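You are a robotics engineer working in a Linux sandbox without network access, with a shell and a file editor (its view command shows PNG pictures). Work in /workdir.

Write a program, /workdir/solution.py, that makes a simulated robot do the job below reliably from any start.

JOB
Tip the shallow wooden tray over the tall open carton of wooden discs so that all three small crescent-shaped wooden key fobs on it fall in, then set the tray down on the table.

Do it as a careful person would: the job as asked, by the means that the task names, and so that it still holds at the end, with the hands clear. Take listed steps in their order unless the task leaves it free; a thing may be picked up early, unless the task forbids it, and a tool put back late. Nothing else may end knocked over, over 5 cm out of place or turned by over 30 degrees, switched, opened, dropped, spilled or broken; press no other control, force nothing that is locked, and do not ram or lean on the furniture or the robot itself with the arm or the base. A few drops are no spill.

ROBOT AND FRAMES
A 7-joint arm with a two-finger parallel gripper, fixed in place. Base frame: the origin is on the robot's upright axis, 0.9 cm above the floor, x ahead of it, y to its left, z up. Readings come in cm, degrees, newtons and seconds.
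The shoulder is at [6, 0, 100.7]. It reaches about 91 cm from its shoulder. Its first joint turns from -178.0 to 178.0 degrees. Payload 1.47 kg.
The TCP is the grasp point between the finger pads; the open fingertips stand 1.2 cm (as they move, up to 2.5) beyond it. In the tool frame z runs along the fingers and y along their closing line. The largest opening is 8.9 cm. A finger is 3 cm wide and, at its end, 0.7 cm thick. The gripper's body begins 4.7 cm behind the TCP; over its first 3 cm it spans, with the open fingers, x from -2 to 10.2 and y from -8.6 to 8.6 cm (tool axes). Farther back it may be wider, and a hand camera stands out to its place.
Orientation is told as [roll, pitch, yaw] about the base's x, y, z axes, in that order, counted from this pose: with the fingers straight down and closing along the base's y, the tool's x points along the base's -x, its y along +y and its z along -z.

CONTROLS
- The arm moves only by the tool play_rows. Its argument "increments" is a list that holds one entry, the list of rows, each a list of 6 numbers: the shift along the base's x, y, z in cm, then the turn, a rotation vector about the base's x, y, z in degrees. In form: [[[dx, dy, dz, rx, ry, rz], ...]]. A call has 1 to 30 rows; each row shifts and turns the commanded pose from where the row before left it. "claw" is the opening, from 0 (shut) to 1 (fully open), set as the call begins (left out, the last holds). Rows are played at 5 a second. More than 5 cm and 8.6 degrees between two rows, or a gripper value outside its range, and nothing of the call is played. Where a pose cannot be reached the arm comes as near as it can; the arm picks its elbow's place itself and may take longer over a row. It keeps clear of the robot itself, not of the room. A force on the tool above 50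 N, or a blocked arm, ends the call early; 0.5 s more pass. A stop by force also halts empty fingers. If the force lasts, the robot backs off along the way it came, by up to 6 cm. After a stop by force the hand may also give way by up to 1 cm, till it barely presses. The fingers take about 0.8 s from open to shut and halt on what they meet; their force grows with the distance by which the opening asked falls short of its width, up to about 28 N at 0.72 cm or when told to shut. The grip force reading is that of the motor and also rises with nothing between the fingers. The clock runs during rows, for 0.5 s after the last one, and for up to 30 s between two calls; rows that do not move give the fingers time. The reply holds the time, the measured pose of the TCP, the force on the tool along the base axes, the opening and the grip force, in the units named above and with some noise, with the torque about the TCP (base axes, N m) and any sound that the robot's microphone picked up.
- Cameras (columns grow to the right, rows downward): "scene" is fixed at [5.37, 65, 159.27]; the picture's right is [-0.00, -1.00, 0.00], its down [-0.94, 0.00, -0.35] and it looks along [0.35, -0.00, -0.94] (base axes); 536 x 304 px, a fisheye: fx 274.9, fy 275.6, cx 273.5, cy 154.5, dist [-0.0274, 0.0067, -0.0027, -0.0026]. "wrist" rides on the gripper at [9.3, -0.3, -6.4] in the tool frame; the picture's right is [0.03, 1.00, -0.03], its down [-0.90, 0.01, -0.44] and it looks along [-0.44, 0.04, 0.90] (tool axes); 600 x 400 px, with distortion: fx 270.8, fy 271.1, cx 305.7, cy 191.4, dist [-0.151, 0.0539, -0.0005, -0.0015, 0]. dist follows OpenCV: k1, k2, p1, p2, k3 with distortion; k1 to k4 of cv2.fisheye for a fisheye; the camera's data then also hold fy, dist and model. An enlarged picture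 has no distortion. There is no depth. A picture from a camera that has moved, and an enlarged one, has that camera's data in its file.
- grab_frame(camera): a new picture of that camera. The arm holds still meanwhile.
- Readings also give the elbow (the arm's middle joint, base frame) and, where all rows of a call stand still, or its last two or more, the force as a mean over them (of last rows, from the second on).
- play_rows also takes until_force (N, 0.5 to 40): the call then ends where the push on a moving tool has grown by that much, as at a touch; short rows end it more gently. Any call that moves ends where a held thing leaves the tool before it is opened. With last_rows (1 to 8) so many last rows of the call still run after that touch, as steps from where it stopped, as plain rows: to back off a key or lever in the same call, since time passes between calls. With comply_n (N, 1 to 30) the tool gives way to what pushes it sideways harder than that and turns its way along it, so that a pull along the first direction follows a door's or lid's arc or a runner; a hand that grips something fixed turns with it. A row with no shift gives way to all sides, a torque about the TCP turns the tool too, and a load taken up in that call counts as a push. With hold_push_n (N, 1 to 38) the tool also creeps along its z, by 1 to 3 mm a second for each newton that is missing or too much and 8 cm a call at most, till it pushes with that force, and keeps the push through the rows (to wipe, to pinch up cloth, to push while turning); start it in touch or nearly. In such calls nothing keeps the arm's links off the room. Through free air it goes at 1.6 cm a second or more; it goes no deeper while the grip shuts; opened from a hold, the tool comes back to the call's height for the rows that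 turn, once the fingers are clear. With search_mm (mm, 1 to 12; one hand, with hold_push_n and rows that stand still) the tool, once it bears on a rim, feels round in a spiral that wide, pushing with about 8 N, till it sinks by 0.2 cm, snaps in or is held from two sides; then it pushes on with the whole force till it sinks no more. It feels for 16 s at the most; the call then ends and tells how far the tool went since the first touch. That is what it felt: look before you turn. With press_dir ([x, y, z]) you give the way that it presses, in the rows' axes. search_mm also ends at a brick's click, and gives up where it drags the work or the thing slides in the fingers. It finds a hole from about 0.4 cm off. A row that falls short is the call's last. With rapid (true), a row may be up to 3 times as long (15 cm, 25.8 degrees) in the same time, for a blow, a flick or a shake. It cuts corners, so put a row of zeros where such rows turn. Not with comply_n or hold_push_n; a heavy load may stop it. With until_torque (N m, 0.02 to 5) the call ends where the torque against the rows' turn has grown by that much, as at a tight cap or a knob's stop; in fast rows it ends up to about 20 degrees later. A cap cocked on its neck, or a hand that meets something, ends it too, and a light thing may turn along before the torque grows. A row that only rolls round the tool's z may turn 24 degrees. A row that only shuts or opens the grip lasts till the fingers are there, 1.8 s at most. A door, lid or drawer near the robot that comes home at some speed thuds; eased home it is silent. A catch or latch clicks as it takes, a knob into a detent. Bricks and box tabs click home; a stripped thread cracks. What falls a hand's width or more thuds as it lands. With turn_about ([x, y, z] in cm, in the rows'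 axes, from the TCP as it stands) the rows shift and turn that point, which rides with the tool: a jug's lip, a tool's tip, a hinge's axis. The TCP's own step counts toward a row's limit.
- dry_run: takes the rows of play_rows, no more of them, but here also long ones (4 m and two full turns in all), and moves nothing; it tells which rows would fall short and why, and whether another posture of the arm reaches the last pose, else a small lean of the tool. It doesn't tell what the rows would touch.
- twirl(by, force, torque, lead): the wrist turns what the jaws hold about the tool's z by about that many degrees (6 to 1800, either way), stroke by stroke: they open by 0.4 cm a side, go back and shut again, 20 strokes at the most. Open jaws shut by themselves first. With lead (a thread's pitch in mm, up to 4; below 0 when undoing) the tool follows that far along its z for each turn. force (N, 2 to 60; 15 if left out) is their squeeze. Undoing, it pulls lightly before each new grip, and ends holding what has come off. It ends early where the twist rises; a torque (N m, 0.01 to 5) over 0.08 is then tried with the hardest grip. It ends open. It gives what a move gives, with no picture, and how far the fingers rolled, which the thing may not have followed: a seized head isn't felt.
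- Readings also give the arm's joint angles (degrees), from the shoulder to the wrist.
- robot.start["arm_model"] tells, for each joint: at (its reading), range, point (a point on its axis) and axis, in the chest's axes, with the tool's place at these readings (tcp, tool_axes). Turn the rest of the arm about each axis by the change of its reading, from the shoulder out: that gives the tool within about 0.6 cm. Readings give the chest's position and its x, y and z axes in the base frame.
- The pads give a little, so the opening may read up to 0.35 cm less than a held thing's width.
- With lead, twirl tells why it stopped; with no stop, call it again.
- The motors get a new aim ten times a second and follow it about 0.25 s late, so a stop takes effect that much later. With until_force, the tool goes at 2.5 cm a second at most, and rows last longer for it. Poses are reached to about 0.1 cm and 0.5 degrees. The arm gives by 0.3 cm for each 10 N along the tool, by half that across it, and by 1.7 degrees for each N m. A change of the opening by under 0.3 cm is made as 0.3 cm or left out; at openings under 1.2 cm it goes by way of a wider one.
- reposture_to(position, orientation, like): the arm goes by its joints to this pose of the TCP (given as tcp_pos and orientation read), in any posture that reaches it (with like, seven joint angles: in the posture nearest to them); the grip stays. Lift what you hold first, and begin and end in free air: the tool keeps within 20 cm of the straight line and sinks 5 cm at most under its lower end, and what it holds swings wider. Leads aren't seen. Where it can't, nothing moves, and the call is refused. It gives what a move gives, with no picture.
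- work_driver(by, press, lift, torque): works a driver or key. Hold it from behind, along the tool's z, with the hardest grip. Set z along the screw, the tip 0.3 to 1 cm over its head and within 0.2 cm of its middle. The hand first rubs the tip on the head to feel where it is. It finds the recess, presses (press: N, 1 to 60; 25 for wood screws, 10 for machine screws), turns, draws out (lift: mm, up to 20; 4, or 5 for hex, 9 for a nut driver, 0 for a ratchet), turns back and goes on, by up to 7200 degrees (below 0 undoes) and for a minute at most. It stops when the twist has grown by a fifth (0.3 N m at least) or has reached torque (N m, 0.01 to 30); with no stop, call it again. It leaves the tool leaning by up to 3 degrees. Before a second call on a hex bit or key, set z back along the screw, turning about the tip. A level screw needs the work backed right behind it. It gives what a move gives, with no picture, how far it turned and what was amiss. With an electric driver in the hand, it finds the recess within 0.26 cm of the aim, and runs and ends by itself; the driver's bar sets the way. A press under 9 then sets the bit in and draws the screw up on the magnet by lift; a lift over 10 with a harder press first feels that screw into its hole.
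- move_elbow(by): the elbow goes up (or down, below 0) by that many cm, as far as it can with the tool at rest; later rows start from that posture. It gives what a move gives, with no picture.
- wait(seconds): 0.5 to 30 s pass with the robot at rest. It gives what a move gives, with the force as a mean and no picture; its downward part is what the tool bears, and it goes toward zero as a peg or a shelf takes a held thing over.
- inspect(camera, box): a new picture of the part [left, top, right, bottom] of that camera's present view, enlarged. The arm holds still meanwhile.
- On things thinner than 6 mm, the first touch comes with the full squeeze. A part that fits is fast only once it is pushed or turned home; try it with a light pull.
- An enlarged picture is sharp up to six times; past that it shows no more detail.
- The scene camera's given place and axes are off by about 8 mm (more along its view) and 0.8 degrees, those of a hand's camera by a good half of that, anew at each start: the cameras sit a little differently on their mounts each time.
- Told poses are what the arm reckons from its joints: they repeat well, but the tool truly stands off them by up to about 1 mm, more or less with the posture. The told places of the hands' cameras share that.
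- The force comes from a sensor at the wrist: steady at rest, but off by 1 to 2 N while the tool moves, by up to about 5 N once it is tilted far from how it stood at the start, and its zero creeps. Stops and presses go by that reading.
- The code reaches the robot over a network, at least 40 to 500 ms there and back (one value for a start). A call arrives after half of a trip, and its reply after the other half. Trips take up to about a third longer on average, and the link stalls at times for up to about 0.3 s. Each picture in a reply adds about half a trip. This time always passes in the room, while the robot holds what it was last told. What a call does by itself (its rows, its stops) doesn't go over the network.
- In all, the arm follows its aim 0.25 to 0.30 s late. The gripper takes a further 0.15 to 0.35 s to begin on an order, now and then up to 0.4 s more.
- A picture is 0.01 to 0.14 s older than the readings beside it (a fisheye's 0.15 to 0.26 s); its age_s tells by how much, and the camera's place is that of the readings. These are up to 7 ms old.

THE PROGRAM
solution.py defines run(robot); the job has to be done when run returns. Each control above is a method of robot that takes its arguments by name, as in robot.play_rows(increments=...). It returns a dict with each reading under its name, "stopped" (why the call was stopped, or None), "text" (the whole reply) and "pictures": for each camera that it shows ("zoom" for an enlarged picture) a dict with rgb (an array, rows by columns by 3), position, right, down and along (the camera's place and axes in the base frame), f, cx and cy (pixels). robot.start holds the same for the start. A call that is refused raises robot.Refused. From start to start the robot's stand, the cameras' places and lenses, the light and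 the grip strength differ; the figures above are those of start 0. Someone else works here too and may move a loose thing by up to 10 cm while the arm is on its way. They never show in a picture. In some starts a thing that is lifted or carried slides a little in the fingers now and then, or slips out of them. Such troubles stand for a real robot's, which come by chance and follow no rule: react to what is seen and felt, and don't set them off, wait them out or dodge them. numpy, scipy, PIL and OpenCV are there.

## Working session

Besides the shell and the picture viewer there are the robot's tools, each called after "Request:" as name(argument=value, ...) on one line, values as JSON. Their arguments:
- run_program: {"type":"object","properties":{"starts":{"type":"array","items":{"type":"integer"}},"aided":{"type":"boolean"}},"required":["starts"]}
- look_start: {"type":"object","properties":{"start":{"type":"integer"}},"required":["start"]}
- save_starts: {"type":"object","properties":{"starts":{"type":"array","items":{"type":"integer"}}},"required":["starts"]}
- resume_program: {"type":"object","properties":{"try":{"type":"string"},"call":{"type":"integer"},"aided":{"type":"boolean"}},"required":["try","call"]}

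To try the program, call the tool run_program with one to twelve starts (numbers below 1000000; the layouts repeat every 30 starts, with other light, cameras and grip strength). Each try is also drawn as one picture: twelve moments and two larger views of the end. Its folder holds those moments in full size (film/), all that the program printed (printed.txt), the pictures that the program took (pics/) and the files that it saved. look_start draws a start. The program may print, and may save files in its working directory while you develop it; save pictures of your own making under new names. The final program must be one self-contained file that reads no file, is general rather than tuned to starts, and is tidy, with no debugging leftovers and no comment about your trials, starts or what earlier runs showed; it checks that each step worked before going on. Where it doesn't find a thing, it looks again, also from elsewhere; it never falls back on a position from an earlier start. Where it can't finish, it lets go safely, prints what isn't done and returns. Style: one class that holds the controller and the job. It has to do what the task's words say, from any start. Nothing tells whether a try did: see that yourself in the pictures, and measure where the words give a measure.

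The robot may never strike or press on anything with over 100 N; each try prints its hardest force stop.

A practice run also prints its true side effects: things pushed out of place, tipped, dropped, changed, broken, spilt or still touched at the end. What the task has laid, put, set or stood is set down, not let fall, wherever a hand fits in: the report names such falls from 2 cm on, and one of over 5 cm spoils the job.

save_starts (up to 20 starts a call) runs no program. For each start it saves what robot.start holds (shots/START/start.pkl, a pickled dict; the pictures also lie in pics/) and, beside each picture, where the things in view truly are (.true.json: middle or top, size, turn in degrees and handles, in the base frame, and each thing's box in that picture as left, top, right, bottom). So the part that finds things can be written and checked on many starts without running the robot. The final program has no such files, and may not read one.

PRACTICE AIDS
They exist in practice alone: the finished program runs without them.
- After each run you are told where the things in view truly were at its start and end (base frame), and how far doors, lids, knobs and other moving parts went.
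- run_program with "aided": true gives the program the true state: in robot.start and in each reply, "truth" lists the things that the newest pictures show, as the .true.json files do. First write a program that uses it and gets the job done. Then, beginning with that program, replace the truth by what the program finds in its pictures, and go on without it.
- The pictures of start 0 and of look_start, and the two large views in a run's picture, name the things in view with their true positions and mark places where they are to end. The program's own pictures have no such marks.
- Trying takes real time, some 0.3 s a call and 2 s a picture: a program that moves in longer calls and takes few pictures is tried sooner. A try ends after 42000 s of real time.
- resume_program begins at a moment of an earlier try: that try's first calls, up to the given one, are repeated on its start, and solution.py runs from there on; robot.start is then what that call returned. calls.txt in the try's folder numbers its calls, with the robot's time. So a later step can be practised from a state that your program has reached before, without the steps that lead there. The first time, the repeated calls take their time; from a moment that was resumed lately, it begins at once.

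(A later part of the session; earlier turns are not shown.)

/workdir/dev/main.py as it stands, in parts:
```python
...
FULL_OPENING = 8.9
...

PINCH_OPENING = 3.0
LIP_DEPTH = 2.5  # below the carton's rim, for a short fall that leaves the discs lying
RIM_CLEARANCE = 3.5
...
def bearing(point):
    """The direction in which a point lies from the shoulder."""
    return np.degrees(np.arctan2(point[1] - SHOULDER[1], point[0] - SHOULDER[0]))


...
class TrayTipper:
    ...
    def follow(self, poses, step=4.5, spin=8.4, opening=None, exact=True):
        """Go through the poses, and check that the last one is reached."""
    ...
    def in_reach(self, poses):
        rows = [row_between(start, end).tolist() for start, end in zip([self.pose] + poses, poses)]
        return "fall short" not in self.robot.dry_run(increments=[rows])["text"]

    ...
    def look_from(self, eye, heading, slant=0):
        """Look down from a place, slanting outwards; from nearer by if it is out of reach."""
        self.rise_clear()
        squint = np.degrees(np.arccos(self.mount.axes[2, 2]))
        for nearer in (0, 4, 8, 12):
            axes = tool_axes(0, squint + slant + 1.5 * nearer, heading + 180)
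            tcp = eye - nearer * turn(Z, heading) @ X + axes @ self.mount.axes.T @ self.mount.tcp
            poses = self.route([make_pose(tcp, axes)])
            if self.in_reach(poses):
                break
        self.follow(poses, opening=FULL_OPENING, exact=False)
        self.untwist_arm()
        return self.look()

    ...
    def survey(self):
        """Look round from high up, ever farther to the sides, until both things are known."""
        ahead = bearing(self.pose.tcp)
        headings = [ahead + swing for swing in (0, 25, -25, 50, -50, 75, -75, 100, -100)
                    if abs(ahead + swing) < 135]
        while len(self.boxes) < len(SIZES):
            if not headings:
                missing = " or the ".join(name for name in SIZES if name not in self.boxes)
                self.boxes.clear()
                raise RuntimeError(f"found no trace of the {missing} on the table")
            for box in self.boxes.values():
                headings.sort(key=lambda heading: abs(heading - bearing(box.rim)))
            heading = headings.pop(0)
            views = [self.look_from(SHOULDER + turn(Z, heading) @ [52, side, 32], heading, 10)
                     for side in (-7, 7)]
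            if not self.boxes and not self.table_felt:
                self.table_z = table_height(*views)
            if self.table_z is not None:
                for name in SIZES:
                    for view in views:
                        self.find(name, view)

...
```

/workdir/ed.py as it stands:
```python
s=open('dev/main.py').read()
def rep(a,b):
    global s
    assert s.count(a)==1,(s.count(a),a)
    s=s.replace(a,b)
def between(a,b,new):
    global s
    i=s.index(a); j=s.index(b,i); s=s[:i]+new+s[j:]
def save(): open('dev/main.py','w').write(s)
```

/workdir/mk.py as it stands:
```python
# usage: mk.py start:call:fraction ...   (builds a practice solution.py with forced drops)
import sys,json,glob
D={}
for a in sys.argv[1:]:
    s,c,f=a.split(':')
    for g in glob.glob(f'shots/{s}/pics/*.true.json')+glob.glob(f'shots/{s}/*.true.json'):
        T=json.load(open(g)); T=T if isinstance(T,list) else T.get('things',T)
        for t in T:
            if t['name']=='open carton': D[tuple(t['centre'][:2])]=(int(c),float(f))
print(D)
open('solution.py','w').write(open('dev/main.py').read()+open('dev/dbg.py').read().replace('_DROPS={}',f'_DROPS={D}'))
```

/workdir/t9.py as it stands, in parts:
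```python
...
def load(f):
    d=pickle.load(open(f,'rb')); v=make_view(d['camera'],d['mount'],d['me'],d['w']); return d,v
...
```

View /workdir/m.png

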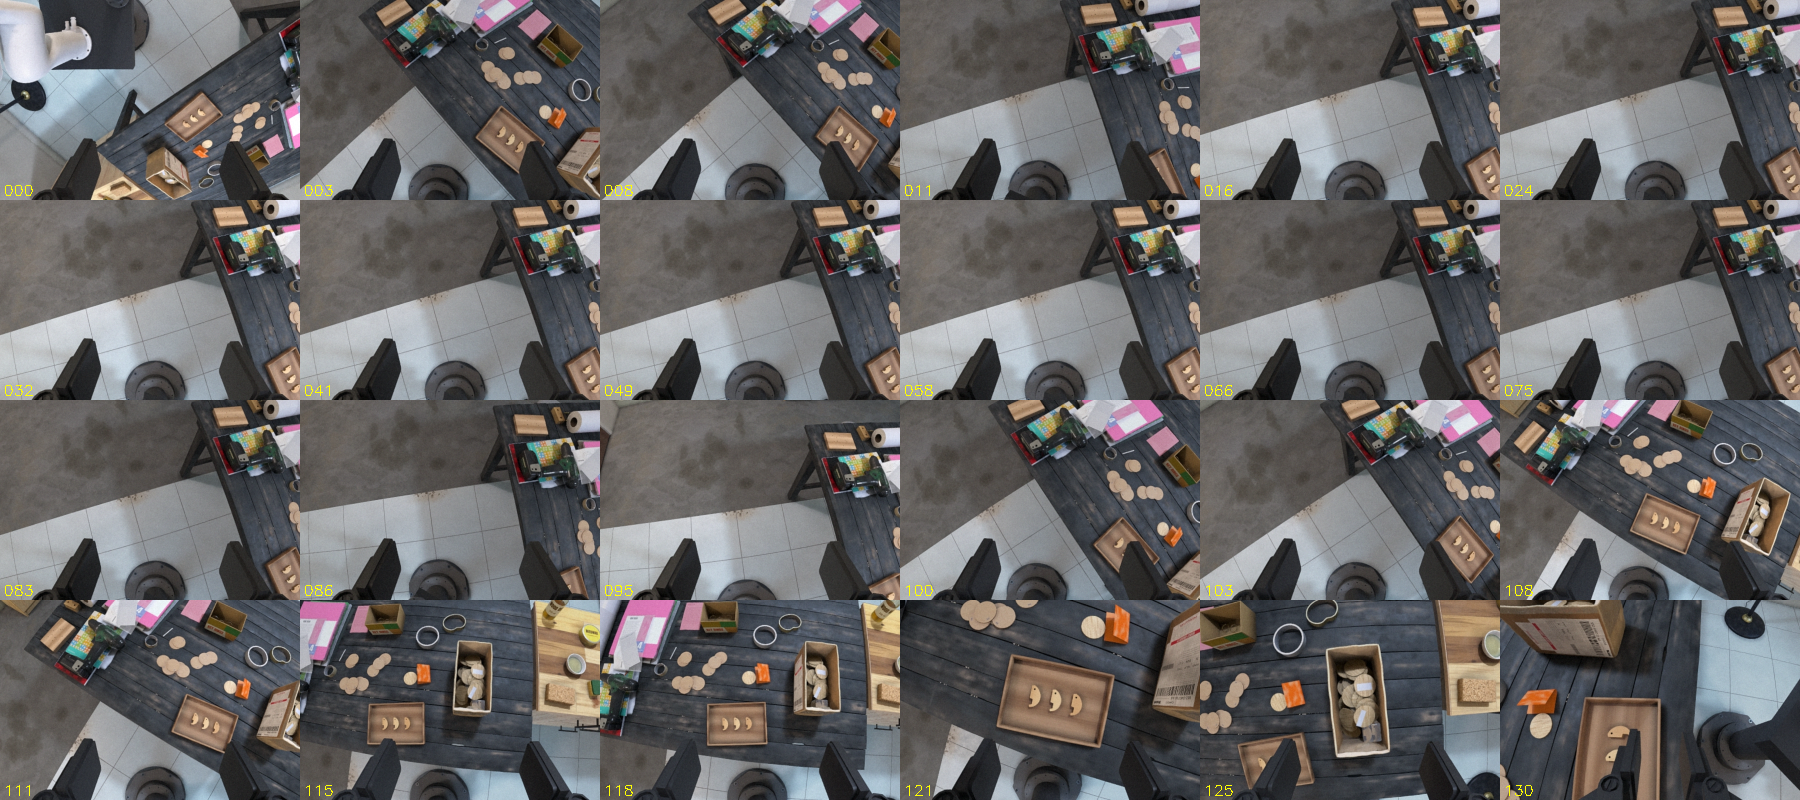

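```bash
cd /workdir && sed -n 1,36p runs/029_start122/calls.txt | cut -c1-260; grep -h "robot's body" runs/025_start32/log.txt | cut -c1-330 | head -5; python3 - <<'EOF'
import pickle,numpy as np,json,glob,sys
sys.path.insert(0,'dev')
from main import *
for s in range(30):
    st=pickle.load(open(f'shots/{s}/start.pkl','rb'))
    T={}
    for g in glob.glob(f'shots/{s}/pics/*.true.json')+glob.glob(f'shots/{s}/*.true.json'):
        t=json.load(open(g)); t=t if isinstance(t,list) else t.get('things',t)
        for x in t: T[x['name']]=x['centre']
    print(s,st['tcp_pos'],[round(j) for j in st['joint angles']],'tcp',round(bearing(st['tcp_pos'])),'tray',round(bearing(T['wooden drying tray'])),'carton',round(bearing(T['open carton'])),st['pictures']['scene']['position'])
EOF
```

```text
1 0.1 s dry_run
2 3.8 s play_rows
3 3.9 s grab_frame
4 4.0 s dry_run
5 5.6 s play_rows
6 6.8 s reposture_to
7 6.8 s grab_frame
8 7.7 s dry_run
9 9.1 s play_rows
10 9.3 s grab_frame
11 9.4 s dry_run
12 11.3 s play_rows
13 11.4 s grab_frame
14 12.2 s dry_run
15 12.3 s dry_run
16 12.3 s dry_run
17 12.4 s dry_run
18 13.2 s play_rows
19 14.0 s play_rows
20 14.1 s grab_frame
21 14.2 s dry_run
22 14.3 s dry_run
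23 14.3 s dry_run
24 14.4 s dry_run
25 15.2 s play_rows
26 16.0 s play_rows
27 16.1 s grab_frame
28 16.5 s dry_run
29 16.6 s dry_run
30 16.6 s dry_run
31 16.7 s dry_run
32 17.5 s play_rows
33 18.3 s play_rows
34 18.4 s grab_frame
35 18.5 s dry_run
36 18.6 s dry_run
 11.1 dry would fall short: row 1 (row 1: the arm would meet the robot's body; short by 2.3 cm and 0.0 degrees; no clear posture reaches the
 11.1 dry would fall short: row 1 (row 1: the arm would meet the robot's body; short by 4.8 cm and 2.0 degrees; no clear posture reaches the
 11.1 dry would fall short: row 1 (row 1: the arm would meet the robot's body; short by 5.7 cm and 5.0 degrees; no clear posture reaches the
 11.1 dry would fall short: row 1 (row 1: the arm would meet the robot's body; short by 7.2 cm and 8.0 degrees; no clear posture reaches the
 11.1   mv 5 [-13.58, 39.86, 122.41] [0.2, 49.6, -65.2] 8.89 0.0 J [134, -39, -12, 131, -20, 39, 16]  ["out of reach, approached as far as the arm can: row 3 (row 3: the arm would meet the robot's body; short by 3.1 cm and 3.0 degrees)"] [35.2, 46.3, 78.5]
0 [28.17, 27.15, 123.44] [50, -16, 0, 88, 0, 108, -129] tcp 51 tray 70 carton 41 [  5.37  65.   159.27]
1 [35.73, 16.14, 126.7] [70, -17, -29, 80, -9, 115, -142] tcp 28 tray 75 carton 45 [ 22.3   49.85 159.54]
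2 [29.81, 26.12, 126.95] [47, -11, 0, 76, 0, 114, -132] tcp 48 tray 58 carton 34 [  5.3   49.35 160.26]
3 [4.84, 38.83, 119.26] [91, -12, 0, 93, 0, 100, -88] tcp 92 tray 76 carton 48 [  5.69  64.28 145.04]
4 [33.8, 11.56, 126.05] [74, -27, -30, 87, -15, 116, -139] tcp 23 tray 78 carton 49 [ 40.47 -49.43 160.42]
5 [29.71, 12.02, 123.25] [66, -34, -20, 99, -12, 113, -136] tcp 27 tray 73 carton 48 [ 22.79 -49.63 159.7 ]
6 [32.03, 0.46, 120.01] [70, -48, -30, 106, -24, 116, -142] tcp 1 tray 66 carton 39 [ 22.33  64.38 144.09]
7 [-5.2, 41.52, 117.08] [104, -6, 1, 90, 0, 96, -75] tcp 105 tray 82 carton 51 [ 39.94  49.54 160.34]
8 [23.03, 31.63, 128.42] [58, -7, 3, 70, 0, 118, -119] tcp 62 tray 75 carton 46 [ 39.25 -64.43 160.57]
9 [1.41, 39.11, 120.57] [96, -10, 1, 88, 0, 102, -83] tcp 97 tray 74 carton 48 [ 39.45  50.35 160.1 ]
10 [29.49, 35.66, 120.89] [53, -4, 3, 80, 0, 103, -124] tcp 57 tray 73 carton 48 [ 21.93  50.55 159.81]
11 [0.01, 36.22, 116.02] [99, -19, 0, 104, 0, 95, -81] tcp 99 tray 75 carton 44 [  5.66  49.38 143.67]
12 [-1.78, 39.12, 125.0] [102, -5, 0, 74, 0, 110, -79] tcp 101 tray 69 carton 42 [ 22.04  49.3  160.3 ]
13 [42.08, 23.95, 116.1] [36, -6, -3, 92, 0, 94, -146] tcp 34 tray 76 carton 45 [ 21.85  64.42 143.43]
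14 [30.85, 8.52, 129.02] [82, -32, -30, 82, -18, 125, -135] tcp 19 tray 65 carton 39 [ 21.46 -49.16 144.86]
15 [23.94, 30.99, 127.1] [55, -10, 4, 75, 1, 115, -121] tcp 60 tray 76 carton 50 [  5.91  64.61 145.66]
16 [35.26, 16.98, 126.01] [67, -17, -26, 82, -8, 113, -141] tcp 30 tray 70 carton 44 [ 22.7  -64.58 160.33]
17 [30.43, 26.91, 120.72] [47, -16, 1, 93, 0, 103, -132] tcp 48 tray 73 carton 41 [ 21.57 -49.55 145.15]
18 [6.65, 38.61, 124.38] [87, -8, 2, 78, 0, 110, -91] tcp 89 tray 69 carton 43 [ 40.07  50.44 161.16]
19 [28.91, 13.87, 120.46] [57, -35, -14, 106, -8, 107, -137] tcp 31 tray 74 carton 41 [ 39.32 -49.46 145.2 ]
20 [22.73, 22.59, 127.47] [50, -23, 2, 86, 1, 117, -128] tcp 53 tray 79 carton 51 [  5.95  49.89 159.72]
21 [24.61, 30.47, 122.79] [58, -15, 0, 89, 0, 106, -122] tcp 59 tray 72 carton 40 [ 40.44  49.99 159.98]
22 [33.16, 15.49, 126.47] [69, -22, -25, 84, -10, 115, -139] tcp 30 tray 65 carton 38 [ 21.39 -49.42 161.15]
23 [29.58, 32.3, 120.43] [53, -9, 1, 87, 0, 102, -126] tcp 54 tray 60 carton 37 [  5.43 -49.25 144.35]
24 [27.87, 27.3, 124.56] [50, -14, 1, 85, 0, 110, -129] tcp 51 tray 74 carton 46 [  4.62  64.24 160.11]
25 [3.66, 36.27, 124.36] [92, -12, 1, 83, 0, 109, -87] tcp 94 tray 60 carton 32 [  5.65  49.23 143.9 ]
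26 [2.84, 31.91, 129.19] [128, -15, -23, 74, -7, 120, -77] tcp 96 tray 71 carton 45 [ 22.38  49.59 159.53]
27 [-5.73, 38.76, 123.64] [107, -5, 0, 77, 0, 108, -73] tcp 107 tray 77 carton 44 [ 22.18  49.51 159.64]
28 [-1.51, 39.13, 121.04] [100, -9, 1, 86, 0, 103, -79] tcp 101 tray 73 carton 43 [ 22.13  64.1  144.58]
29 [29.99, 11.28, 120.77] [66, -38, -21, 106, -13, 109, -136] tcp 25 tray 68 carton 41 [ 22.58  49.32 144.61]
```

```bash
cd /workdir && cat runs/029_start122/pics/000_scene.json; echo; cat runs/025_start32/pics/000_scene.json; echo; grep -l "robot's body" runs/*/log.txt | while read f; do d=$(dirname $f); echo $d $(python3 -c "import json;print(json.load(open('$d/pics/000_scene.json'))['position'])") $(grep -c "robot's body" $f) $(grep "mv.*robot's body" $f | head -1 | cut -c1-110); done; cat > solution.py <<'EOF'
import numpy as np
def run(robot):
    print(robot.start['text'][:900])
    for d in ([4,0,0],[-4,0,0],[0,4,0],[0,-4,0],[0,0,4],[0,0,-4],[30,0,0],[0,-10,0],[0,0,-15]):
        print(d,robot.dry_run(increments=[[d+[0,0,0]]])['text'][:200])
EOF
```

```text
{"position": [39.83, -64.36, 144.22], "right": [0.9655, 0.2602, 0.0], "down": [0.2007, -0.7447, -0.6365], "along": [-0.1656, 0.6146, -0.7713], "f": 282.6, "cx": 278.8, "cy": 150.2, "fy": 283.3, "dist": [-0.0188, 0.0173, -0.0013, -0.0028], "model": "fisheye", "age_s": 0.195}
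{"position": [40.26, 49.64, 160.07], "right": [-0.8118, -0.584, 0.0], "down": [-0.5311, 0.7383, -0.4158], "along": [0.2428, -0.3376, -0.9094], "f": 286.7, "cx": 261.7, "cy": 150.7, "fy": 287.4, "dist": [-0.0665, 0.016, -0.0026, -0.0029], "model": "fisheye", "age_s": 0.234}
runs/008_start7 [39.94, 49.54, 160.34] 6 8.2 mv 5 [-21.6, 40.28, 121.84] [-0.5, 48.6, -50.2] 8.89 0.0 J [167, -36, -33, 124, -30, 40, 16] ["out of
runs/009_start11 [5.66, 49.38, 143.67] 6 10.7 mv 5 [-18.35, 39.41, 122.21] [-0.2, 44.7, -56.0] 8.88 0.1 J [164, -38, -30, 123, -32, 49, 21] ["out o
runs/009_start9 [39.45, 50.35, 160.1] 6 8.3 mv 5 [-17.58, 40.58, 122.04] [0.0, 52.2, -58.5] 8.88 0.1 J [150, -38, -23, 130, -30, 35, 20] ["out of
runs/010_start11 [5.66, 49.38, 143.67] 6 10.6 mv 5 [-18.44, 39.4, 122.28] [0.0, 45.0, -55.7] 8.88 0.1 J [163, -38, -29, 123, -31, 48, 20] ["out of
runs/010_start9 [39.45, 50.35, 160.1] 14 8.2 mv 5 [-17.66, 40.64, 121.93] [-0.1, 52.5, -58.5] 8.88 0.1 J [152, -38, -24, 130, -32, 34, 21] ["out o
runs/011_start9 [39.45, 50.35, 160.1] 16 8.1 mv 5 [-17.59, 40.63, 121.93] [-0.1, 52.5, -58.4] 8.88 0.1 J [152, -38, -25, 130, -32, 35, 22] ["out o
runs/012_start9 [39.45, 50.35, 160.1] 10 9.5 mv 5 [-17.59, 40.62, 122.05] [0.2, 52.4, -58.3] 8.88 0.1 J [150, -38, -23, 130, -29, 34, 20] ["out of
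runs/013_start9 [39.45, 50.35, 160.1] 6 9.5 mv 5 [-17.57, 40.57, 122.03] [-0.1, 52.6, -58.4] 8.88 0.0 J [150, -38, -23, 131, -30, 34, 20] ["out o
runs/014_start11 [5.66, 49.38, 143.67] 6 12.0 mv 5 [-18.37, 39.41, 122.23] [0.0, 44.9, -55.7] 8.88 0.1 J [164, -39, -30, 123, -32, 49, 21] ["out of
runs/016_start21 [40.44, 49.99, 159.98] 150 95.9 mv 5 [-19.28, 39.74, 122.12] [0.1, 49.3, -54.2] 8.9 0.0 J [163, -39, -30, 127, -35, 41, 21] ["out of
runs/016_start25 [5.65, 49.23, 143.9] 6 9.2 mv 5 [-15.6, 40.22, 121.66] [0.2, 50.5, -61.3] 8.89 0.1 J [143, -39, -19, 131, -26, 37, 18] ["out of
runs/016_start26 [22.38, 49.59, 159.53] 6 8.1 mv 5 [-16.44, 38.89, 122.16] [0.1, 45.0, -59.6] 8.88 0.0 J [162, -41, -28, 125, -36, 51, 25] ["out of
runs/016_start27 [22.18, 49.51, 159.64] 6 9.2 mv 5 [-22.78, 40.17, 121.82] [-0.3, 47.8, -48.5] 8.88 0.0 J [174, -36, -37, 122, -34, 42, 18] ["out o
runs/016_start28 [22.13, 64.1, 144.58] 6 7.5 mv 5 [-18.86, 39.08, 122.37] [0.0, 44.3, -54.4] 8.88 0.0 J [167, -39, -31, 122, -33, 50, 20] ["out of
runs/017_start23 [5.43, -49.25, 144.35] 72 131.5 mv 5 [-16.56, 39.94, 121.81] [-0.2, 51.1, -58.8] 8.89 0.0 J [146, -39, -20, 131, -25, 36, 16] ["out o
runs/020_start27 [22.18, 49.51, 159.64] 6 9.4 mv 5 [-22.7, 40.29, 121.85] [-0.2, 48.1, -48.4] 8.88 0.2 J [172, -36, -36, 123, -32, 41, 16] ["out of
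runs/020_start32 [40.26, 49.64, 160.07] 6 11.1 mv 5 [-13.62, 39.83, 122.46] [0.4, 49.7, -65.1] 8.89 0.0 J [135, -39, -13, 131, -21, 39, 17] ["out of
runs/022_start42 [21.72, 49.95, 160.08] 6 10.3 mv 5 [-18.63, 40.2, 122.53] [0.2, 52.1, -56.2] 8.88 0.1 J [163, -41, -30, 128, -39, 39, 26] ["out of
runs/023_start53 [40.21, 49.64, 159.98] 6 8.5 mv 5 [-13.69, 40.34, 121.39] [-0.3, 53.4, -65.2] 8.89 0.1 J [130, -40, -10, 136, -18, 31, 14] ["out o
runs/023_start54 [22.03, 49.45, 160.87] 6 8.8 mv 5 [-17.79, 40.62, 121.68] [0.1, 51.5, -57.7] 8.88 0.1 J [149, -37, -22, 130, -27, 34, 18] ["out of
runs/024_start32 [40.26, 49.64, 160.07] 6 11.1 mv 5 [-13.59, 39.8, 122.49] [0.2, 49.6, -65.1] 8.89 0.0 J [133, -39, -12, 131, -19, 39, 16] ["out of
runs/025_start32 [40.26, 49.64, 160.07] 6 11.1 mv 5 [-13.58, 39.86, 122.41] [0.2, 49.6, -65.2] 8.89 0.0 J [134, -39, -12, 131, -20, 39, 16] ["out of
```

Request:
resume_program(try="029_start122", call=18)

```text
start 122: the program ran to its end; ended at 14 s after 9 calls; force stops 0; side effects: none; picture: runs/030_start122/film.png
truly, at the start (base frame, cm): wooden drying tray middle [35.2, 46.3, 78.5], turned -43.0 degrees; open carton middle [62.5, 37.5, 84.1], turned -49.0 degrees; wooden key fob middle [35.3, 46.2, 78.3], turned 47.0 degrees; wooden key fob middle [32.4, 49.0, 78.3], turned 47.0 degrees; wooden key fob middle [38.2, 43.5, 78.3], turned 47.0 degrees
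truly, at the end (base frame, cm): wooden drying tray middle [35.2, 46.3, 78.5], turned -43.0 degrees; open carton middle [62.5, 37.5, 84.1], turned -49.0 degrees; wooden key fob middle [35.3, 46.2, 78.3], turned 47.0 degrees; wooden key fob middle [32.4, 49.0, 78.3], turned 47.0 degrees; wooden key fob middle [38.2, 43.5, 78.3], turned 47.0 degrees
clock: 13.1
tcp_pos: [-17.5, 43.56, 122.34]
orientation: [0.3, 36.4, -69.4]
ft_force: [0.3, 0.3, 0.6]
moment: [-0.08, 0.03, 0.04]
width: 8.88
grasp_force: 0.0
joint angles: [93.4, -22.4, 21.1, 110.4, 5.7, 54.3, 3.3]
elbow: [4.48, -6.71, 129.7]
out of reach, approached as far as the arm can: row 1 (row 1: the arm would meet the robot's body; short by 4.3 cm and 4.0 degrees)
joints allow a turn about the tool's z of: [190.0, -20.0]
chest position: [-0.0, 0.0, 100.69]
chest axes: [[1.0, 0.0, 0.0], [0.0, 1.0, 0.0], [0.0, 0.0, 1.0]]
[4, 0, 0] would fall short: row 1 (row 1: the arm would meet the robot's body; short by 3.9 cm and 0.0 degrees; no clear posture reaches the last pose from here; it does with the tool turned by [-4.0, 11.0, 9.0
[-4, 0, 0] every row is in reach
[0, 4, 0] every row is in reach
[0, -4, 0] would fall short: row 1 (row 1: the arm would meet the robot's body; short by 4.0 cm and 0.0 degrees; no clear posture reaches the last pose from here; it does with the tool turned by [-4.0, 11.0, 9.0
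[0, 0, 4] every row is in reach
[0, 0, -4] every row is in reach
[30, 0, 0] would fall short: row 1 (row 1: the arm would meet the robot's body; short by 29.9 cm and 0.0 degrees; another posture of the arm reaches the last pose)
[0, -10, 0] would fall short: row 1 (row 1: the arm would meet the robot's body; short by 10.0 cm and 0.0 degrees; no clear posture reaches the last pose from here; it does with the tool turned by [-4.0, 11.0, 9.
[0, 0, -15] every row is in reach
```

```bash
cd /workdir && grep -H "mv.*out of reach" runs/01[2-9]*/log.txt runs/02*/log.txt | sed -E 's/out of reach, approached as far as the arm can: //; s#runs/##; s#/log.txt##' | awk '{x=$5; gsub(/[\[,]/,"",x); if (x+0>-12) print}' | cut -c1-210 | head -50
```

```text
016_start21:102.4   mv 21 [-13.14, 29.69, 122.1] [0.0, 50.8, -29.6] 8.9 0.2 J [158, -63, -27, 138, -14, 52, -13]  ["row 1 (row 1: the arm would meet the robot's body; short by 3.8 cm and 8.0 degrees)"] [42.7, 5
016_start21:104.7   mv 26 [-13.04, 29.57, 122.12] [-0.1, 50.9, -29.8] 8.9 0.1 J [137, -56, -17, 138, 10, 51, -32]  ["row 1 (row 1: the arm would meet the robot's body; short by 2.9 cm and 8.0 degrees)"] [42.7, 
016_start21:106.4   mv 21 [-13.05, 29.58, 122.11] [-0.2, 50.9, -29.8] 8.9 0.1 J [137, -56, -17, 138, 10, 51, -32]  ["row 1 (row 1: the arm would meet the robot's body; short by 3.8 cm and 8.0 degrees)"] [42.7, 
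016_start21:109.9   mv 5 [-17.6, 40.11, 122.1] [0.8, 50.3, -56.8] 8.9 0.0 J [154, -38, -25, 129, -30, 38, 20]  ["row 2 (row 2: the arm would meet the robot's body; short by 2.1 cm and 2.0 degrees)"] [42.7, 51.4
016_start21:112.5   mv 4 [-17.6, 40.13, 122.09] [0.7, 50.2, -56.9] 8.9 0.1 J [154, -38, -25, 129, -30, 39, 19]  ["row 1 (row 1: the arm would meet the robot's body; short by 3.4 cm and 4.0 degrees)"] [42.7, 51.
016_start21:172.3   mv 22 [-10.69, 42.12, 122.13] [0.2, 45.0, -81.4] 8.9 0.0 J [155, -38, -25, 122, -44, 57, 44]  ["row 2 (row 2: the arm would meet the robot's body; short by 3.1 cm and 4.0 degrees)"] [42.7, 5
016_start21:175.8   mv 20 [-10.71, 42.12, 122.23] [0.3, 44.9, -81.3] 8.9 0.1 J [155, -38, -25, 122, -44, 57, 44]  ["row 1 (row 1: the arm would meet the robot's body; short by 4.3 cm and 6.0 degrees)"] [42.7, 5
016_start21:176.8   mv 19 [-10.71, 42.11, 122.23] [0.3, 44.9, -81.3] 8.9 0.1 J [155, -38, -25, 122, -44, 57, 44]  ["row 1 (row 1: the arm would meet the robot's body; short by 4.2 cm and 7.0 degrees)"] [42.7, 5
016_start21:178.6   mv 18 [-10.71, 42.11, 122.23] [0.3, 44.9, -81.3] 8.9 0.0 J [155, -38, -25, 122, -44, 57, 44]  ["row 1 (row 1: the arm would meet the robot's body; short by 4.5 cm and 7.0 degrees)"] [42.7, 5
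016_start21:182.3   mv 5 [-21.67, 40.43, 122.02] [0.2, 45.8, -49.1] 8.9 0.1 J [169, -35, -34, 121, -29, 44, 14]  ["row 1 (row 1: the arm would meet the robot's body; short by 2.0 cm and 2.0 degrees)"] [42.7, 51
016_start21:184.5   mv 5 [-21.66, 40.46, 122.04] [0.1, 45.8, -49.2] 8.9 0.1 J [169, -35, -34, 121, -29, 44, 14]  ["row 1 (row 1: the arm would meet the robot's body; short by 3.6 cm and 4.0 degrees)"] [42.7, 51
016_start21:185.4   mv 25 [-21.66, 40.45, 122.04] [0.1, 45.8, -49.2] 8.9 0.1 J [169, -35, -34, 121, -29, 44, 14]  ["row 1 (row 1: the arm would meet the robot's body; short by 3.8 cm and 7.0 degrees)"] [42.7, 5
016_start21:187.8   mv 22 [-21.66, 40.46, 122.04] [0.1, 45.8, -49.2] 8.9 0.0 J [169, -35, -34, 121, -29, 44, 14]  ["row 1 (row 1: the arm would meet the robot's body; short by 4.3 cm and 8.0 degrees)"] [42.7, 5
016_start21:188.7   mv 25 [-21.66, 40.46, 122.04] [0.1, 45.8, -49.2] 8.9 0.0 J [169, -35, -34, 121, -29, 44, 14]  ["row 1 (row 1: the arm would meet the robot's body; short by 3.7 cm and 7.0 degrees)"] [42.7, 5
016_start21:190.5   mv 22 [-21.66, 40.46, 122.04] [0.1, 45.8, -49.2] 8.9 0.0 J [169, -35, -34, 121, -29, 44, 14]  ["row 1 (row 1: the arm would meet the robot's body; short by 4.3 cm and 8.0 degrees)"] [42.7, 5
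016_start21:191.4   mv 21 [-17.4, 30.75, 122.11] [-0.4, 47.9, -31.0] 8.9 0.0 J [159, -53, -25, 134, -12, 49, -11]  ["row 3 (row 3: the arm would meet the robot's body; short by 2.8 cm and 5.0 degrees)"] [42.7, 
016_start21:194.3   mv 19 [-17.44, 30.77, 122.11] [-0.4, 47.8, -31.1] 8.9 0.0 J [159, -53, -25, 134, -12, 49, -11]  ["row 1 (row 1: the arm would meet the robot's body; short by 4.4 cm and 8.0 degrees)"] [42.7,
016_start21:195.2   mv 21 [-17.44, 30.77, 122.1] [-0.4, 47.8, -31.1] 8.9 0.0 J [159, -53, -25, 134, -12, 49, -11]  ["row 1 (row 1: the arm would meet the robot's body; short by 4.0 cm and 7.0 degrees)"] [42.7, 
016_start21:197.0   mv 19 [-17.34, 30.51, 122.06] [-0.3, 47.7, -30.3] 8.9 0.1 J [159, -54, -25, 134, -12, 50, -11]  ["row 1 (row 1: the arm would meet the robot's body; short by 4.2 cm and 7.0 degrees)"] [42.7,
016_start21:202.0   mv 5 [-19.98, 39.97, 122.15] [-0.4, 48.1, -52.7] 8.9 0.0 J [164, -37, -30, 125, -30, 42, 17]  ["row 2 (row 2: the arm would meet the robot's body; short by 4.1 cm and 5.0 degrees)"] [42.7, 5
016_start21:204.8   mv 4 [-19.98, 40.01, 122.16] [-0.4, 48.0, -52.7] 8.9 0.0 J [164, -37, -30, 125, -30, 42, 17]  ["row 1 (row 1: the arm would meet the robot's body; short by 4.1 cm and 4.0 degrees)"] [42.7, 5
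016_start21:259.4   mv 22 [-8.77, 41.84, 122.17] [0.2, 45.0, -84.7] 8.9 0.0 J [143, -37, -18, 124, -39, 55, 41]  ["row 2 (row 2: the arm would meet the robot's body; short by 2.1 cm and 3.0 degrees)"] [42.7, 51
016_start21:262.9   mv 20 [-8.78, 41.84, 122.17] [0.3, 44.9, -84.6] 8.9 0.0 J [143, -37, -18, 124, -39, 55, 41]  ["row 1 (row 1: the arm would meet the robot's body; short by 4.3 cm and 6.0 degrees)"] [42.7, 51
016_start21:263.8   mv 19 [-8.78, 41.84, 122.17] [0.3, 44.9, -84.6] 8.9 0.0 J [143, -37, -18, 124, -39, 55, 41]  ["row 1 (row 1: the arm would meet the robot's body; short by 4.2 cm and 7.0 degrees)"] [42.7, 51
016_start21:265.4   mv 18 [-8.78, 41.84, 122.17] [0.3, 44.9, -84.6] 8.9 0.0 J [143, -37, -18, 124, -39, 55, 41]  ["row 1 (row 1: the arm would meet the robot's body; short by 4.4 cm and 7.0 degrees)"] [42.7, 51
016_start21:269.2   mv 5 [-20.7, 40.24, 122.07] [0.4, 46.9, -51.0] 8.9 0.1 J [166, -36, -32, 123, -30, 43, 16]  ["row 1 (row 1: the arm would meet the robot's body; short by 1.0 cm and 1.0 degrees)"] [42.7, 51.
016_start21:271.4   mv 4 [-20.68, 40.28, 122.08] [0.4, 46.8, -51.0] 8.9 0.0 J [166, -36, -32, 123, -30, 43, 16]  ["row 1 (row 1: the arm would meet the robot's body; short by 4.4 cm and 5.0 degrees)"] [42.7, 51
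016_start21:272.3   mv 25 [-20.68, 40.27, 122.08] [0.4, 46.8, -51.0] 8.9 0.1 J [166, -36, -32, 123, -30, 43, 16]  ["row 1 (row 1: the arm would meet the robot's body; short by 3.8 cm and 7.0 degrees)"] [42.7, 5
016_start21:274.7   mv 22 [-20.68, 40.27, 122.08] [0.4, 46.8, -51.0] 8.9 0.0 J [166, -36, -32, 123, -30, 43, 16]  ["row 1 (row 1: the arm would meet the robot's body; short by 4.3 cm and 8.0 degrees)"] [42.7, 5
016_start21:275.6   mv 25 [-20.68, 40.28, 122.08] [0.4, 46.8, -51.0] 8.9 0.0 J [166, -36, -32, 123, -30, 43, 16]  ["row 1 (row 1: the arm would meet the robot's body; short by 3.7 cm and 7.0 degrees)"] [42.7, 5
016_start21:277.5   mv 22 [-20.68, 40.27, 122.08] [0.4, 46.8, -51.0] 8.9 0.1 J [166, -36, -32, 123, -30, 43, 16]  ["row 1 (row 1: the arm would meet the robot's body; short by 4.2 cm and 8.0 degrees)"] [42.7, 5
016_start21:282.4   mv 5 [-18.05, 39.77, 122.01] [-0.4, 49.9, -56.9] 8.9 0.1 J [159, -40, -28, 128, -34, 40, 22]  ["row 2 (row 2: the arm would meet the robot's body; short by 2.0 cm and 2.0 degrees)"] [42.7, 5
016_start21:285.1   mv 4 [-18.05, 39.77, 122.01] [0.0, 50.3, -56.5] 8.9 0.1 J [158, -40, -27, 129, -34, 40, 22]  ["row 1 (row 1: the arm would meet the robot's body; short by 3.4 cm and 4.0 degrees)"] [42.7, 51
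016_start21:344.8   mv 22 [-11.22, 41.83, 122.16] [0.3, 44.8, -80.8] 8.9 0.0 J [170, -42, -32, 121, -54, 64, 50]  ["row 2 (row 2: the arm would meet the robot's body; short by 3.1 cm and 4.0 degrees)"] [42.7, 5
016_start21:348.5   mv 20 [-11.24, 41.85, 122.16] [0.4, 44.7, -80.8] 8.9 0.0 J [170, -42, -32, 121, -53, 65, 50]  ["row 1 (row 1: the arm would meet the robot's body; short by 4.3 cm and 6.0 degrees)"] [42.7, 5
016_start21:349.4   mv 19 [-11.23, 41.84, 122.15] [0.4, 44.7, -80.8] 8.9 0.0 J [170, -42, -32, 121, -54, 65, 50]  ["row 1 (row 1: the arm would meet the robot's body; short by 4.2 cm and 7.0 degrees)"] [42.7, 5
016_start21:351.2   mv 18 [-11.23, 41.84, 122.15] [0.4, 44.7, -80.8] 8.9 0.1 J [170, -42, -32, 121, -54, 65, 50]  ["row 1 (row 1: the arm would meet the robot's body; short by 4.5 cm and 7.0 degrees)"] [42.7, 5
016_start21:354.9   mv 5 [-21.97, 40.91, 122.17] [0.2, 44.7, -48.2] 8.9 0.1 J [166, -32, -33, 119, -23, 44, 9]  ["row 1 (row 1: the arm would meet the robot's body; short by 3.0 cm and 3.0 degrees)"] [42.7, 51.
016_start21:356.8   mv 5 [-21.97, 40.92, 122.17] [0.1, 44.7, -48.2] 8.9 0.0 J [166, -32, -33, 119, -23, 44, 9]  ["row 1 (row 1: the arm would meet the robot's body; short by 3.8 cm and 4.0 degrees)"] [42.7, 51.
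016_start21:357.6   mv 25 [-21.97, 40.92, 122.17] [0.1, 44.7, -48.2] 8.9 0.1 J [166, -32, -33, 119, -23, 44, 9]  ["row 1 (row 1: the arm would meet the robot's body; short by 3.8 cm and 7.0 degrees)"] [42.7, 51
016_start21:360.1   mv 22 [-21.97, 40.92, 122.17] [0.1, 44.7, -48.2] 8.9 0.1 J [166, -32, -33, 119, -23, 44, 9]  ["row 1 (row 1: the arm would meet the robot's body; short by 4.4 cm and 8.0 degrees)"] [42.7, 51
016_start21:361.0   mv 25 [-21.97, 40.92, 122.17] [0.1, 44.7, -48.2] 8.9 0.0 J [166, -32, -33, 119, -23, 44, 9]  ["row 1 (row 1: the arm would meet the robot's body; short by 3.7 cm and 7.0 degrees)"] [42.7, 51
016_start21:362.9   mv 22 [-21.97, 40.92, 122.17] [0.1, 44.7, -48.2] 8.9 0.0 J [166, -32, -33, 119, -23, 44, 9]  ["row 1 (row 1: the arm would meet the robot's body; short by 4.3 cm and 8.0 degrees)"] [42.7, 51
016_start21:363.8   mv 21 [-16.59, 28.99, 122.19] [-0.5, 47.5, -25.8] 8.9 0.2 J [158, -56, -25, 134, -7, 53, -18]  ["row 3 (row 3: the arm would meet the robot's body; short by 0.4 cm and 1.0 degrees)"] [42.7, 
016_start21:366.8   mv 18 [-16.62, 29.03, 122.17] [-0.6, 47.4, -25.9] 8.9 0.0 J [158, -55, -25, 134, -7, 53, -18]  ["row 1 (row 1: the arm would meet the robot's body; short by 4.5 cm and 8.0 degrees)"] [42.7, 
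016_start21:367.7   mv 21 [-15.76, 27.71, 122.12] [-0.5, 47.4, -22.8] 8.9 0.0 J [157, -58, -24, 134, -5, 56, -21]  ["row 1 (row 1: the arm would meet the robot's body; short by 2.3 cm and 4.0 degrees)"] [42.7, 
016_start21:369.5   mv 19 [-15.75, 27.73, 122.13] [-0.5, 47.3, -22.8] 8.9 0.1 J [157, -58, -24, 134, -5, 56, -21]  ["row 1 (row 1: the arm would meet the robot's body; short by 4.3 cm and 7.0 degrees)"] [42.7, 
017_start23:131.5   mv 5 [-16.56, 39.94, 121.81] [-0.2, 51.1, -58.8] 8.89 0.0 J [146, -39, -20, 131, -25, 36, 16]  ["row 2 (row 2: the arm would meet the robot's body; short by 1.0 cm and 1.0 degrees)"] [15.8, 
017_start23:134.5   mv 4 [-16.54, 39.99, 121.77] [-0.3, 51.1, -58.7] 8.89 0.2 J [146, -39, -20, 131, -25, 36, 16]  ["row 1 (row 1: the arm would meet the robot's body; short by 3.1 cm and 3.0 degrees)"] [15.8, 
017_start23:207.4   mv 25 [-9.81, 42.47, 121.98] [0.0, 44.3, -84.0] 8.89 0.2 J [145, -35, -20, 122, -38, 55, 41]  ["row 2 (row 2: the arm would meet the robot's body; short by 2.9 cm and 5.0 degrees)"] [16.2, 2
```

```bash
cd /workdir && grep -H "mv.*out of reach" runs/01[2-9]*/log.txt runs/02[0-3]*/log.txt | grep -v "robot's body" | sed -E 's/out of reach, approached as far as the arm can: //; s#runs/##; s#/log.txt##' | cut -c1-190 | head -12; echo; grep -h "mv.*robot's body" runs/*/log.txt | awk '{x=$4; gsub(/[\[,]/,"",x); print int(x)}' | sort -n | uniq -c | tail -4; grep -H "^ *[0-9.]* dry" runs/01[89]*/log.txt runs/02[0-3]*/log.txt | grep -v "robot's body" | cut -c1-150 | head
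```

```text
      4 -11
      4 -10
      4 -9
      4 -8
runs/023_start53/log.txt: 25.2 dry would fall short: row 15 (row 15: the arm is stretched; short by 1.8 cm and 9.0 degrees; no clear posture reaches t
runs/023_start53/log.txt: 48.5 dry would fall short: row 15 (row 15: the arm is stretched; short by 1.3 cm and 7.0 degrees; no clear posture reaches t
```

```bash
cd /workdir && cat > e6.py <<'EOF'
from ed import *
rep('''            if self.in_reach(poses):
                break
        self.follow(poses, opening=FULL_OPENING, exact=False)
''','''            if self.in_reach(poses):
                self.follow(poses, opening=FULL_OPENING, exact=False)
                break
''')
rep('''        headings = [ahead + swing for swing in (0, 25, -25, 50, -50, 75, -75, 100, -100)
                    if abs(ahead + swing) < 135]
''','''        headings = sorted(SURVEY_HEADINGS, key=lambda heading: abs(heading - ahead))
''')
rep('''PINCH_OPENING = 3.0
''','''SURVEY_HEADINGS = range(-80, 81, 20)  # farther round, the robot's own body hems the arm in
PINCH_OPENING = 3.0
''')
save()
EOF
python3 e6.py; python3 mk.py
```

```text
{}
```

Request:
run_program(starts=[27,6,60,61,62,63,64,65,66,67], aided=true)

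```text
start 27: the program ran to its end; ended at 97 s after 62 calls; force stops 0; side effects: none; picture: runs/031_start27/film.png
truly, at the start (base frame, cm): wooden drying tray middle [18.1, 51.4, 78.0], turned -30.0 degrees; open carton middle [49.1, 41.6, 83.7], turned -46.0 degrees; wooden key fob middle [18.2, 51.3, 77.8], turned 60.0 degrees; wooden key fob middle [14.8, 53.3, 77.8], turned 60.0 degrees; wooden key fob middle [21.7, 49.3, 77.8], turned 60.0 degrees
truly, at the end (base frame, cm): wooden drying tray middle [18.2, 51.4, 78.0], turned -31.0 degrees; open carton middle [49.1, 41.6, 83.7], turned -46.0 degrees; wooden key fob middle [47.7, 35.2, 84.0], turned 29.0 degrees; wooden key fob middle [51.0, 39.4, 84.9], turned 77.0 degrees; wooden key fob middle [49.9, 41.2, 85.6], turned 32.0 degrees
Done: the fobs are tipped into the carton and the tray is on the table.

start 6: the program ran to its end; ended at 106 s after 76 calls; force stops 0; side effects: none; picture: runs/031_start6/film.png
truly, at the start (base frame, cm): wooden drying tray middle [27.8, 48.2, 78.3], turned -38.0 degrees; open carton middle [56.2, 40.3, 84.0], turned -48.0 degrees; wooden key fob middle [27.9, 48.2, 78.1], turned 52.0 degrees; wooden key fob middle [24.7, 50.7, 78.1], turned 52.0 degrees; wooden key fob middle [31.0, 45.7, 78.1], turned 52.0 degrees
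truly, at the end (base frame, cm): wooden drying tray middle [27.9, 48.3, 78.3], turned -39.0 degrees; open carton middle [56.2, 40.3, 84.0], turned -48.0 degrees; wooden key fob middle [54.6, 35.2, 84.8], turned -3.0 degrees; wooden key fob middle [53.0, 33.4, 83.7], turned 12.0 degrees; wooden key fob middle [57.2, 36.2, 85.3], turned 57.0 degrees
Done: the fobs are tipped into the carton and the tray is on the table.

start 60: the program ran to its end; ended at 109 s after 71 calls; force stops 0; side effects: none; picture: runs/031_start60/film.png
truly, at the start (base frame, cm): wooden drying tray middle [23.9, 50.3, 77.7], turned -43.0 degrees; open carton middle [56.0, 42.8, 83.3], turned -43.0 degrees; wooden key fob middle [24.0, 50.3, 77.5], turned 47.0 degrees; wooden key fob middle [21.1, 53.0, 77.5], turned 47.0 degrees; wooden key fob middle [26.9, 47.5, 77.5], turned 47.0 degrees
truly, at the end (base frame, cm): wooden drying tray middle [24.0, 50.2, 77.7], turned -43.0 degrees; open carton middle [56.0, 42.8, 83.3], turned -43.0 degrees; wooden key fob middle [57.2, 39.1, 84.4], turned 37.0 degrees; wooden key fob middle [54.8, 36.1, 83.6], turned 47.0 degrees; wooden key fob middle [56.1, 41.6, 85.3], turned 43.0 degrees
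Done: the fobs are tipped into the carton and the tray is on the table.

start 61: the program ran to its end; ended at 124 s after 62 calls; force stops 0; side effects: none; picture: runs/031_start61/film.png
truly, at the start (base frame, cm): wooden drying tray middle [18.5, 47.7, 78.0], turned -43.0 degrees; open carton middle [49.9, 43.4, 83.6], turned -39.0 degrees; wooden key fob middle [18.6, 47.6, 77.8], turned 47.0 degrees; wooden key fob middle [15.7, 50.4, 77.8], turned 47.0 degrees; wooden key fob middle [21.5, 44.9, 77.8], turned 47.0 degrees
truly, at the end (base frame, cm): wooden drying tray middle [18.6, 47.7, 78.0], turned -44.0 degrees; open carton middle [49.9, 43.4, 83.6], turned -39.0 degrees; wooden key fob middle [51.9, 40.4, 85.3], turned 16.0 degrees; wooden key fob middle [50.9, 38.7, 84.4], turned 51.0 degrees; wooden key fob middle [52.7, 42.2, 84.9], turned 30.0 degrees
Done: the fobs are tipped into the carton and the tray is on the table.

start 62: the program ran to its end; ended at 110 s after 65 calls; force stops 0; side effects: none; picture: runs/031_start62/film.png
truly, at the start (base frame, cm): wooden drying tray middle [35.2, 46.3, 78.5], turned -43.0 degrees; open carton middle [62.5, 37.5, 84.1], turned -49.0 degrees; wooden key fob middle [35.3, 46.2, 78.3], turned 47.0 degrees; wooden key fob middle [32.4, 49.0, 78.3], turned 47.0 degrees; wooden key fob middle [38.2, 43.5, 78.3], turned 47.0 degrees
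truly, at the end (base frame, cm): wooden drying tray middle [35.2, 46.4, 78.5], turned -43.0 degrees; open carton middle [62.5, 37.5, 84.1], turned -49.0 degrees; wooden key fob middle [61.4, 31.7, 85.4], turned 46.0 degrees; wooden key fob middle [61.8, 32.0, 84.6], turned 41.0 degrees; wooden key fob middle [65.2, 36.5, 86.2], turned -34.0 degrees
Done: the fobs are tipped into the carton and the tray is on the table.

start 63: the program ran to its end; ended at 122 s after 82 calls; force stops 0; side effects: none; picture: runs/031_start63/film.png
truly, at the start (base frame, cm): wooden drying tray middle [19.8, 56.1, 78.9], turned -36.0 degrees; open carton middle [50.9, 49.7, 84.5], turned -42.0 degrees; wooden key fob middle [19.8, 56.0, 78.7], turned 54.0 degrees; wooden key fob middle [16.6, 58.4, 78.7], turned 54.0 degrees; wooden key fob middle [23.1, 53.7, 78.7], turned 54.0 degrees
truly, at the end (base frame, cm): wooden drying tray middle [19.4, 56.5, 78.9], turned -37.0 degrees; open carton middle [50.9, 49.7, 84.5], turned -42.0 degrees; wooden key fob middle [50.4, 45.3, 85.5], turned -5.0 degrees; wooden key fob middle [48.8, 41.8, 84.2], turned 51.0 degrees; wooden key fob middle [52.9, 46.8, 85.7], turned 84.0 degrees
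Trouble: the tray left the fingers.
Done: the fobs are tipped into the carton and the tray is on the table.

start 64: the program ran to its end; ended at 106 s after 69 calls; force stops 0; side effects: none; picture: runs/031_start64/film.png
truly, at the start (base frame, cm): wooden drying tray middle [17.8, 56.3, 78.6], turned -60.0 degrees; open carton middle [50.2, 50.9, 84.3], turned -38.0 degrees; wooden key fob middle [17.9, 56.2, 78.4], turned 30.0 degrees; wooden key fob middle [15.9, 59.7, 78.4], turned 30.0 degrees; wooden key fob middle [19.9, 52.7, 78.4], turned 30.0 degrees
truly, at the end (base frame, cm): wooden drying tray middle [17.9, 56.3, 78.6], turned -61.0 degrees; open carton middle [50.2, 50.9, 84.3], turned -38.0 degrees; wooden key fob middle [49.7, 45.4, 84.9], turned 34.0 degrees; wooden key fob middle [49.0, 43.1, 84.6], turned 36.0 degrees; wooden key fob middle [51.7, 46.7, 85.7], turned 29.0 degrees
Done: the fobs are tipped into the carton and the tray is on the table.

start 65: the program ran to its end; ended at 183 s after 133 calls; force stops 0; side effects: none; picture: runs/031_start65/film.png
truly, at the start (base frame, cm): wooden drying tray middle [22.2, 53.4, 77.8], turned -36.0 degrees; open carton middle [49.1, 47.7, 83.4], turned -42.0 degrees; wooden key fob middle [22.3, 53.3, 77.6], turned 54.0 degrees; wooden key fob middle [19.1, 55.7, 77.6], turned 54.0 degrees; wooden key fob middle [25.5, 51.0, 77.6], turned 54.0 degrees
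truly, at the end (base frame, cm): wooden drying tray middle [22.3, 53.5, 77.8], turned -37.0 degrees; open carton middle [49.1, 47.7, 83.4], turned -42.0 degrees; wooden key fob middle [49.7, 44.2, 84.6], turned -53.0 degrees; wooden key fob middle [48.9, 41.1, 83.8], turned -131.0 degrees; wooden key fob middle [51.6, 45.1, 85.9], turned 106.0 degrees
Trouble: the tray left the fingers.
Trouble: the tray left the fingers.
Trouble: the tray isn't where it was.
Trouble: the tray left the fingers.
Done: the fobs are tipped into the carton and the tray is on the table.

start 66: the program ran to its end; ended at 115 s after 76 calls; force stops 0; side effects: none; picture: runs/031_start66/film.png
truly, at the start (base frame, cm): wooden drying tray middle [27.8, 48.2, 78.3], turned -38.0 degrees; open carton middle [56.3, 40.3, 84.0], turned -48.0 degrees; wooden key fob middle [27.9, 48.2, 78.1], turned 52.0 degrees; wooden key fob middle [24.8, 50.7, 78.1], turned 52.0 degrees; wooden key fob middle [31.0, 45.7, 78.1], turned 52.0 degrees
truly, at the end (base frame, cm): wooden drying tray middle [27.9, 48.3, 78.3], turned -39.0 degrees; open carton middle [56.3, 40.3, 84.0], turned -48.0 degrees; wooden key fob middle [55.9, 36.3, 85.1], turned 5.0 degrees; wooden key fob middle [54.9, 34.0, 84.3], turned 42.0 degrees; wooden key fob middle [56.2, 38.4, 86.1], turned 55.0 degrees
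Done: the fobs are tipped into the carton and the tray is on the table.

start 67: the program ran to its end; ended at 126 s after 90 calls; force stops 0; side effects: none; picture: runs/031_start67/film.png
truly, at the start (base frame, cm): wooden drying tray middle [12.9, 51.9, 78.8], turned -22.0 degrees; open carton middle [44.7, 47.0, 84.4], turned -37.0 degrees; wooden key fob middle [13.0, 51.9, 78.6], turned 68.0 degrees; wooden key fob middle [9.3, 53.4, 78.6], turned 68.0 degrees; wooden key fob middle [16.7, 50.4, 78.6], turned 68.0 degrees; white tape strip middle [42.7, 43.6, 85.8], turned 29.0 degrees; narrow-taped wooden blank middle [43.5, 43.4, 85.4], turned -37.0 degrees; wooden blank middle [44.8, 43.2, 84.8], turned 1.0 degrees; wooden blank middle [44.9, 44.3, 84.9], turned 34.0 degrees; shrink-wrapped fob pack middle [42.2, 39.2, 80.9], turned -37.0 degrees; wooden blank middle [40.4, 45.6, 83.1], turned 60.0 degrees; wooden blank middle [45.8, 45.2, 84.7], turned 99.0 degrees; wooden blank middle [45.7, 46.5, 84.9], turned 38.0 degrees; wooden blank middle [44.6, 48.4, 85.2], turned 171.0 degrees; wooden blank middle [38.5, 42.5, 79.7], turned 134.0 degrees; wooden blank middle [44.5, 46.1, 83.7], turned 20.0 degrees
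truly, at the end (base frame, cm): wooden drying tray middle [13.1, 52.1, 78.8], turned -24.0 degrees; open carton middle [44.7, 47.0, 84.4], turned -37.0 degrees; wooden key fob middle [45.8, 42.2, 85.2], turned 60.0 degrees; wooden key fob middle [44.7, 49.1, 86.4], turned 92.0 degrees
Trouble: the tray left the fingers.
Done: the fobs are tipped into the carton and the tray is on the table.
```

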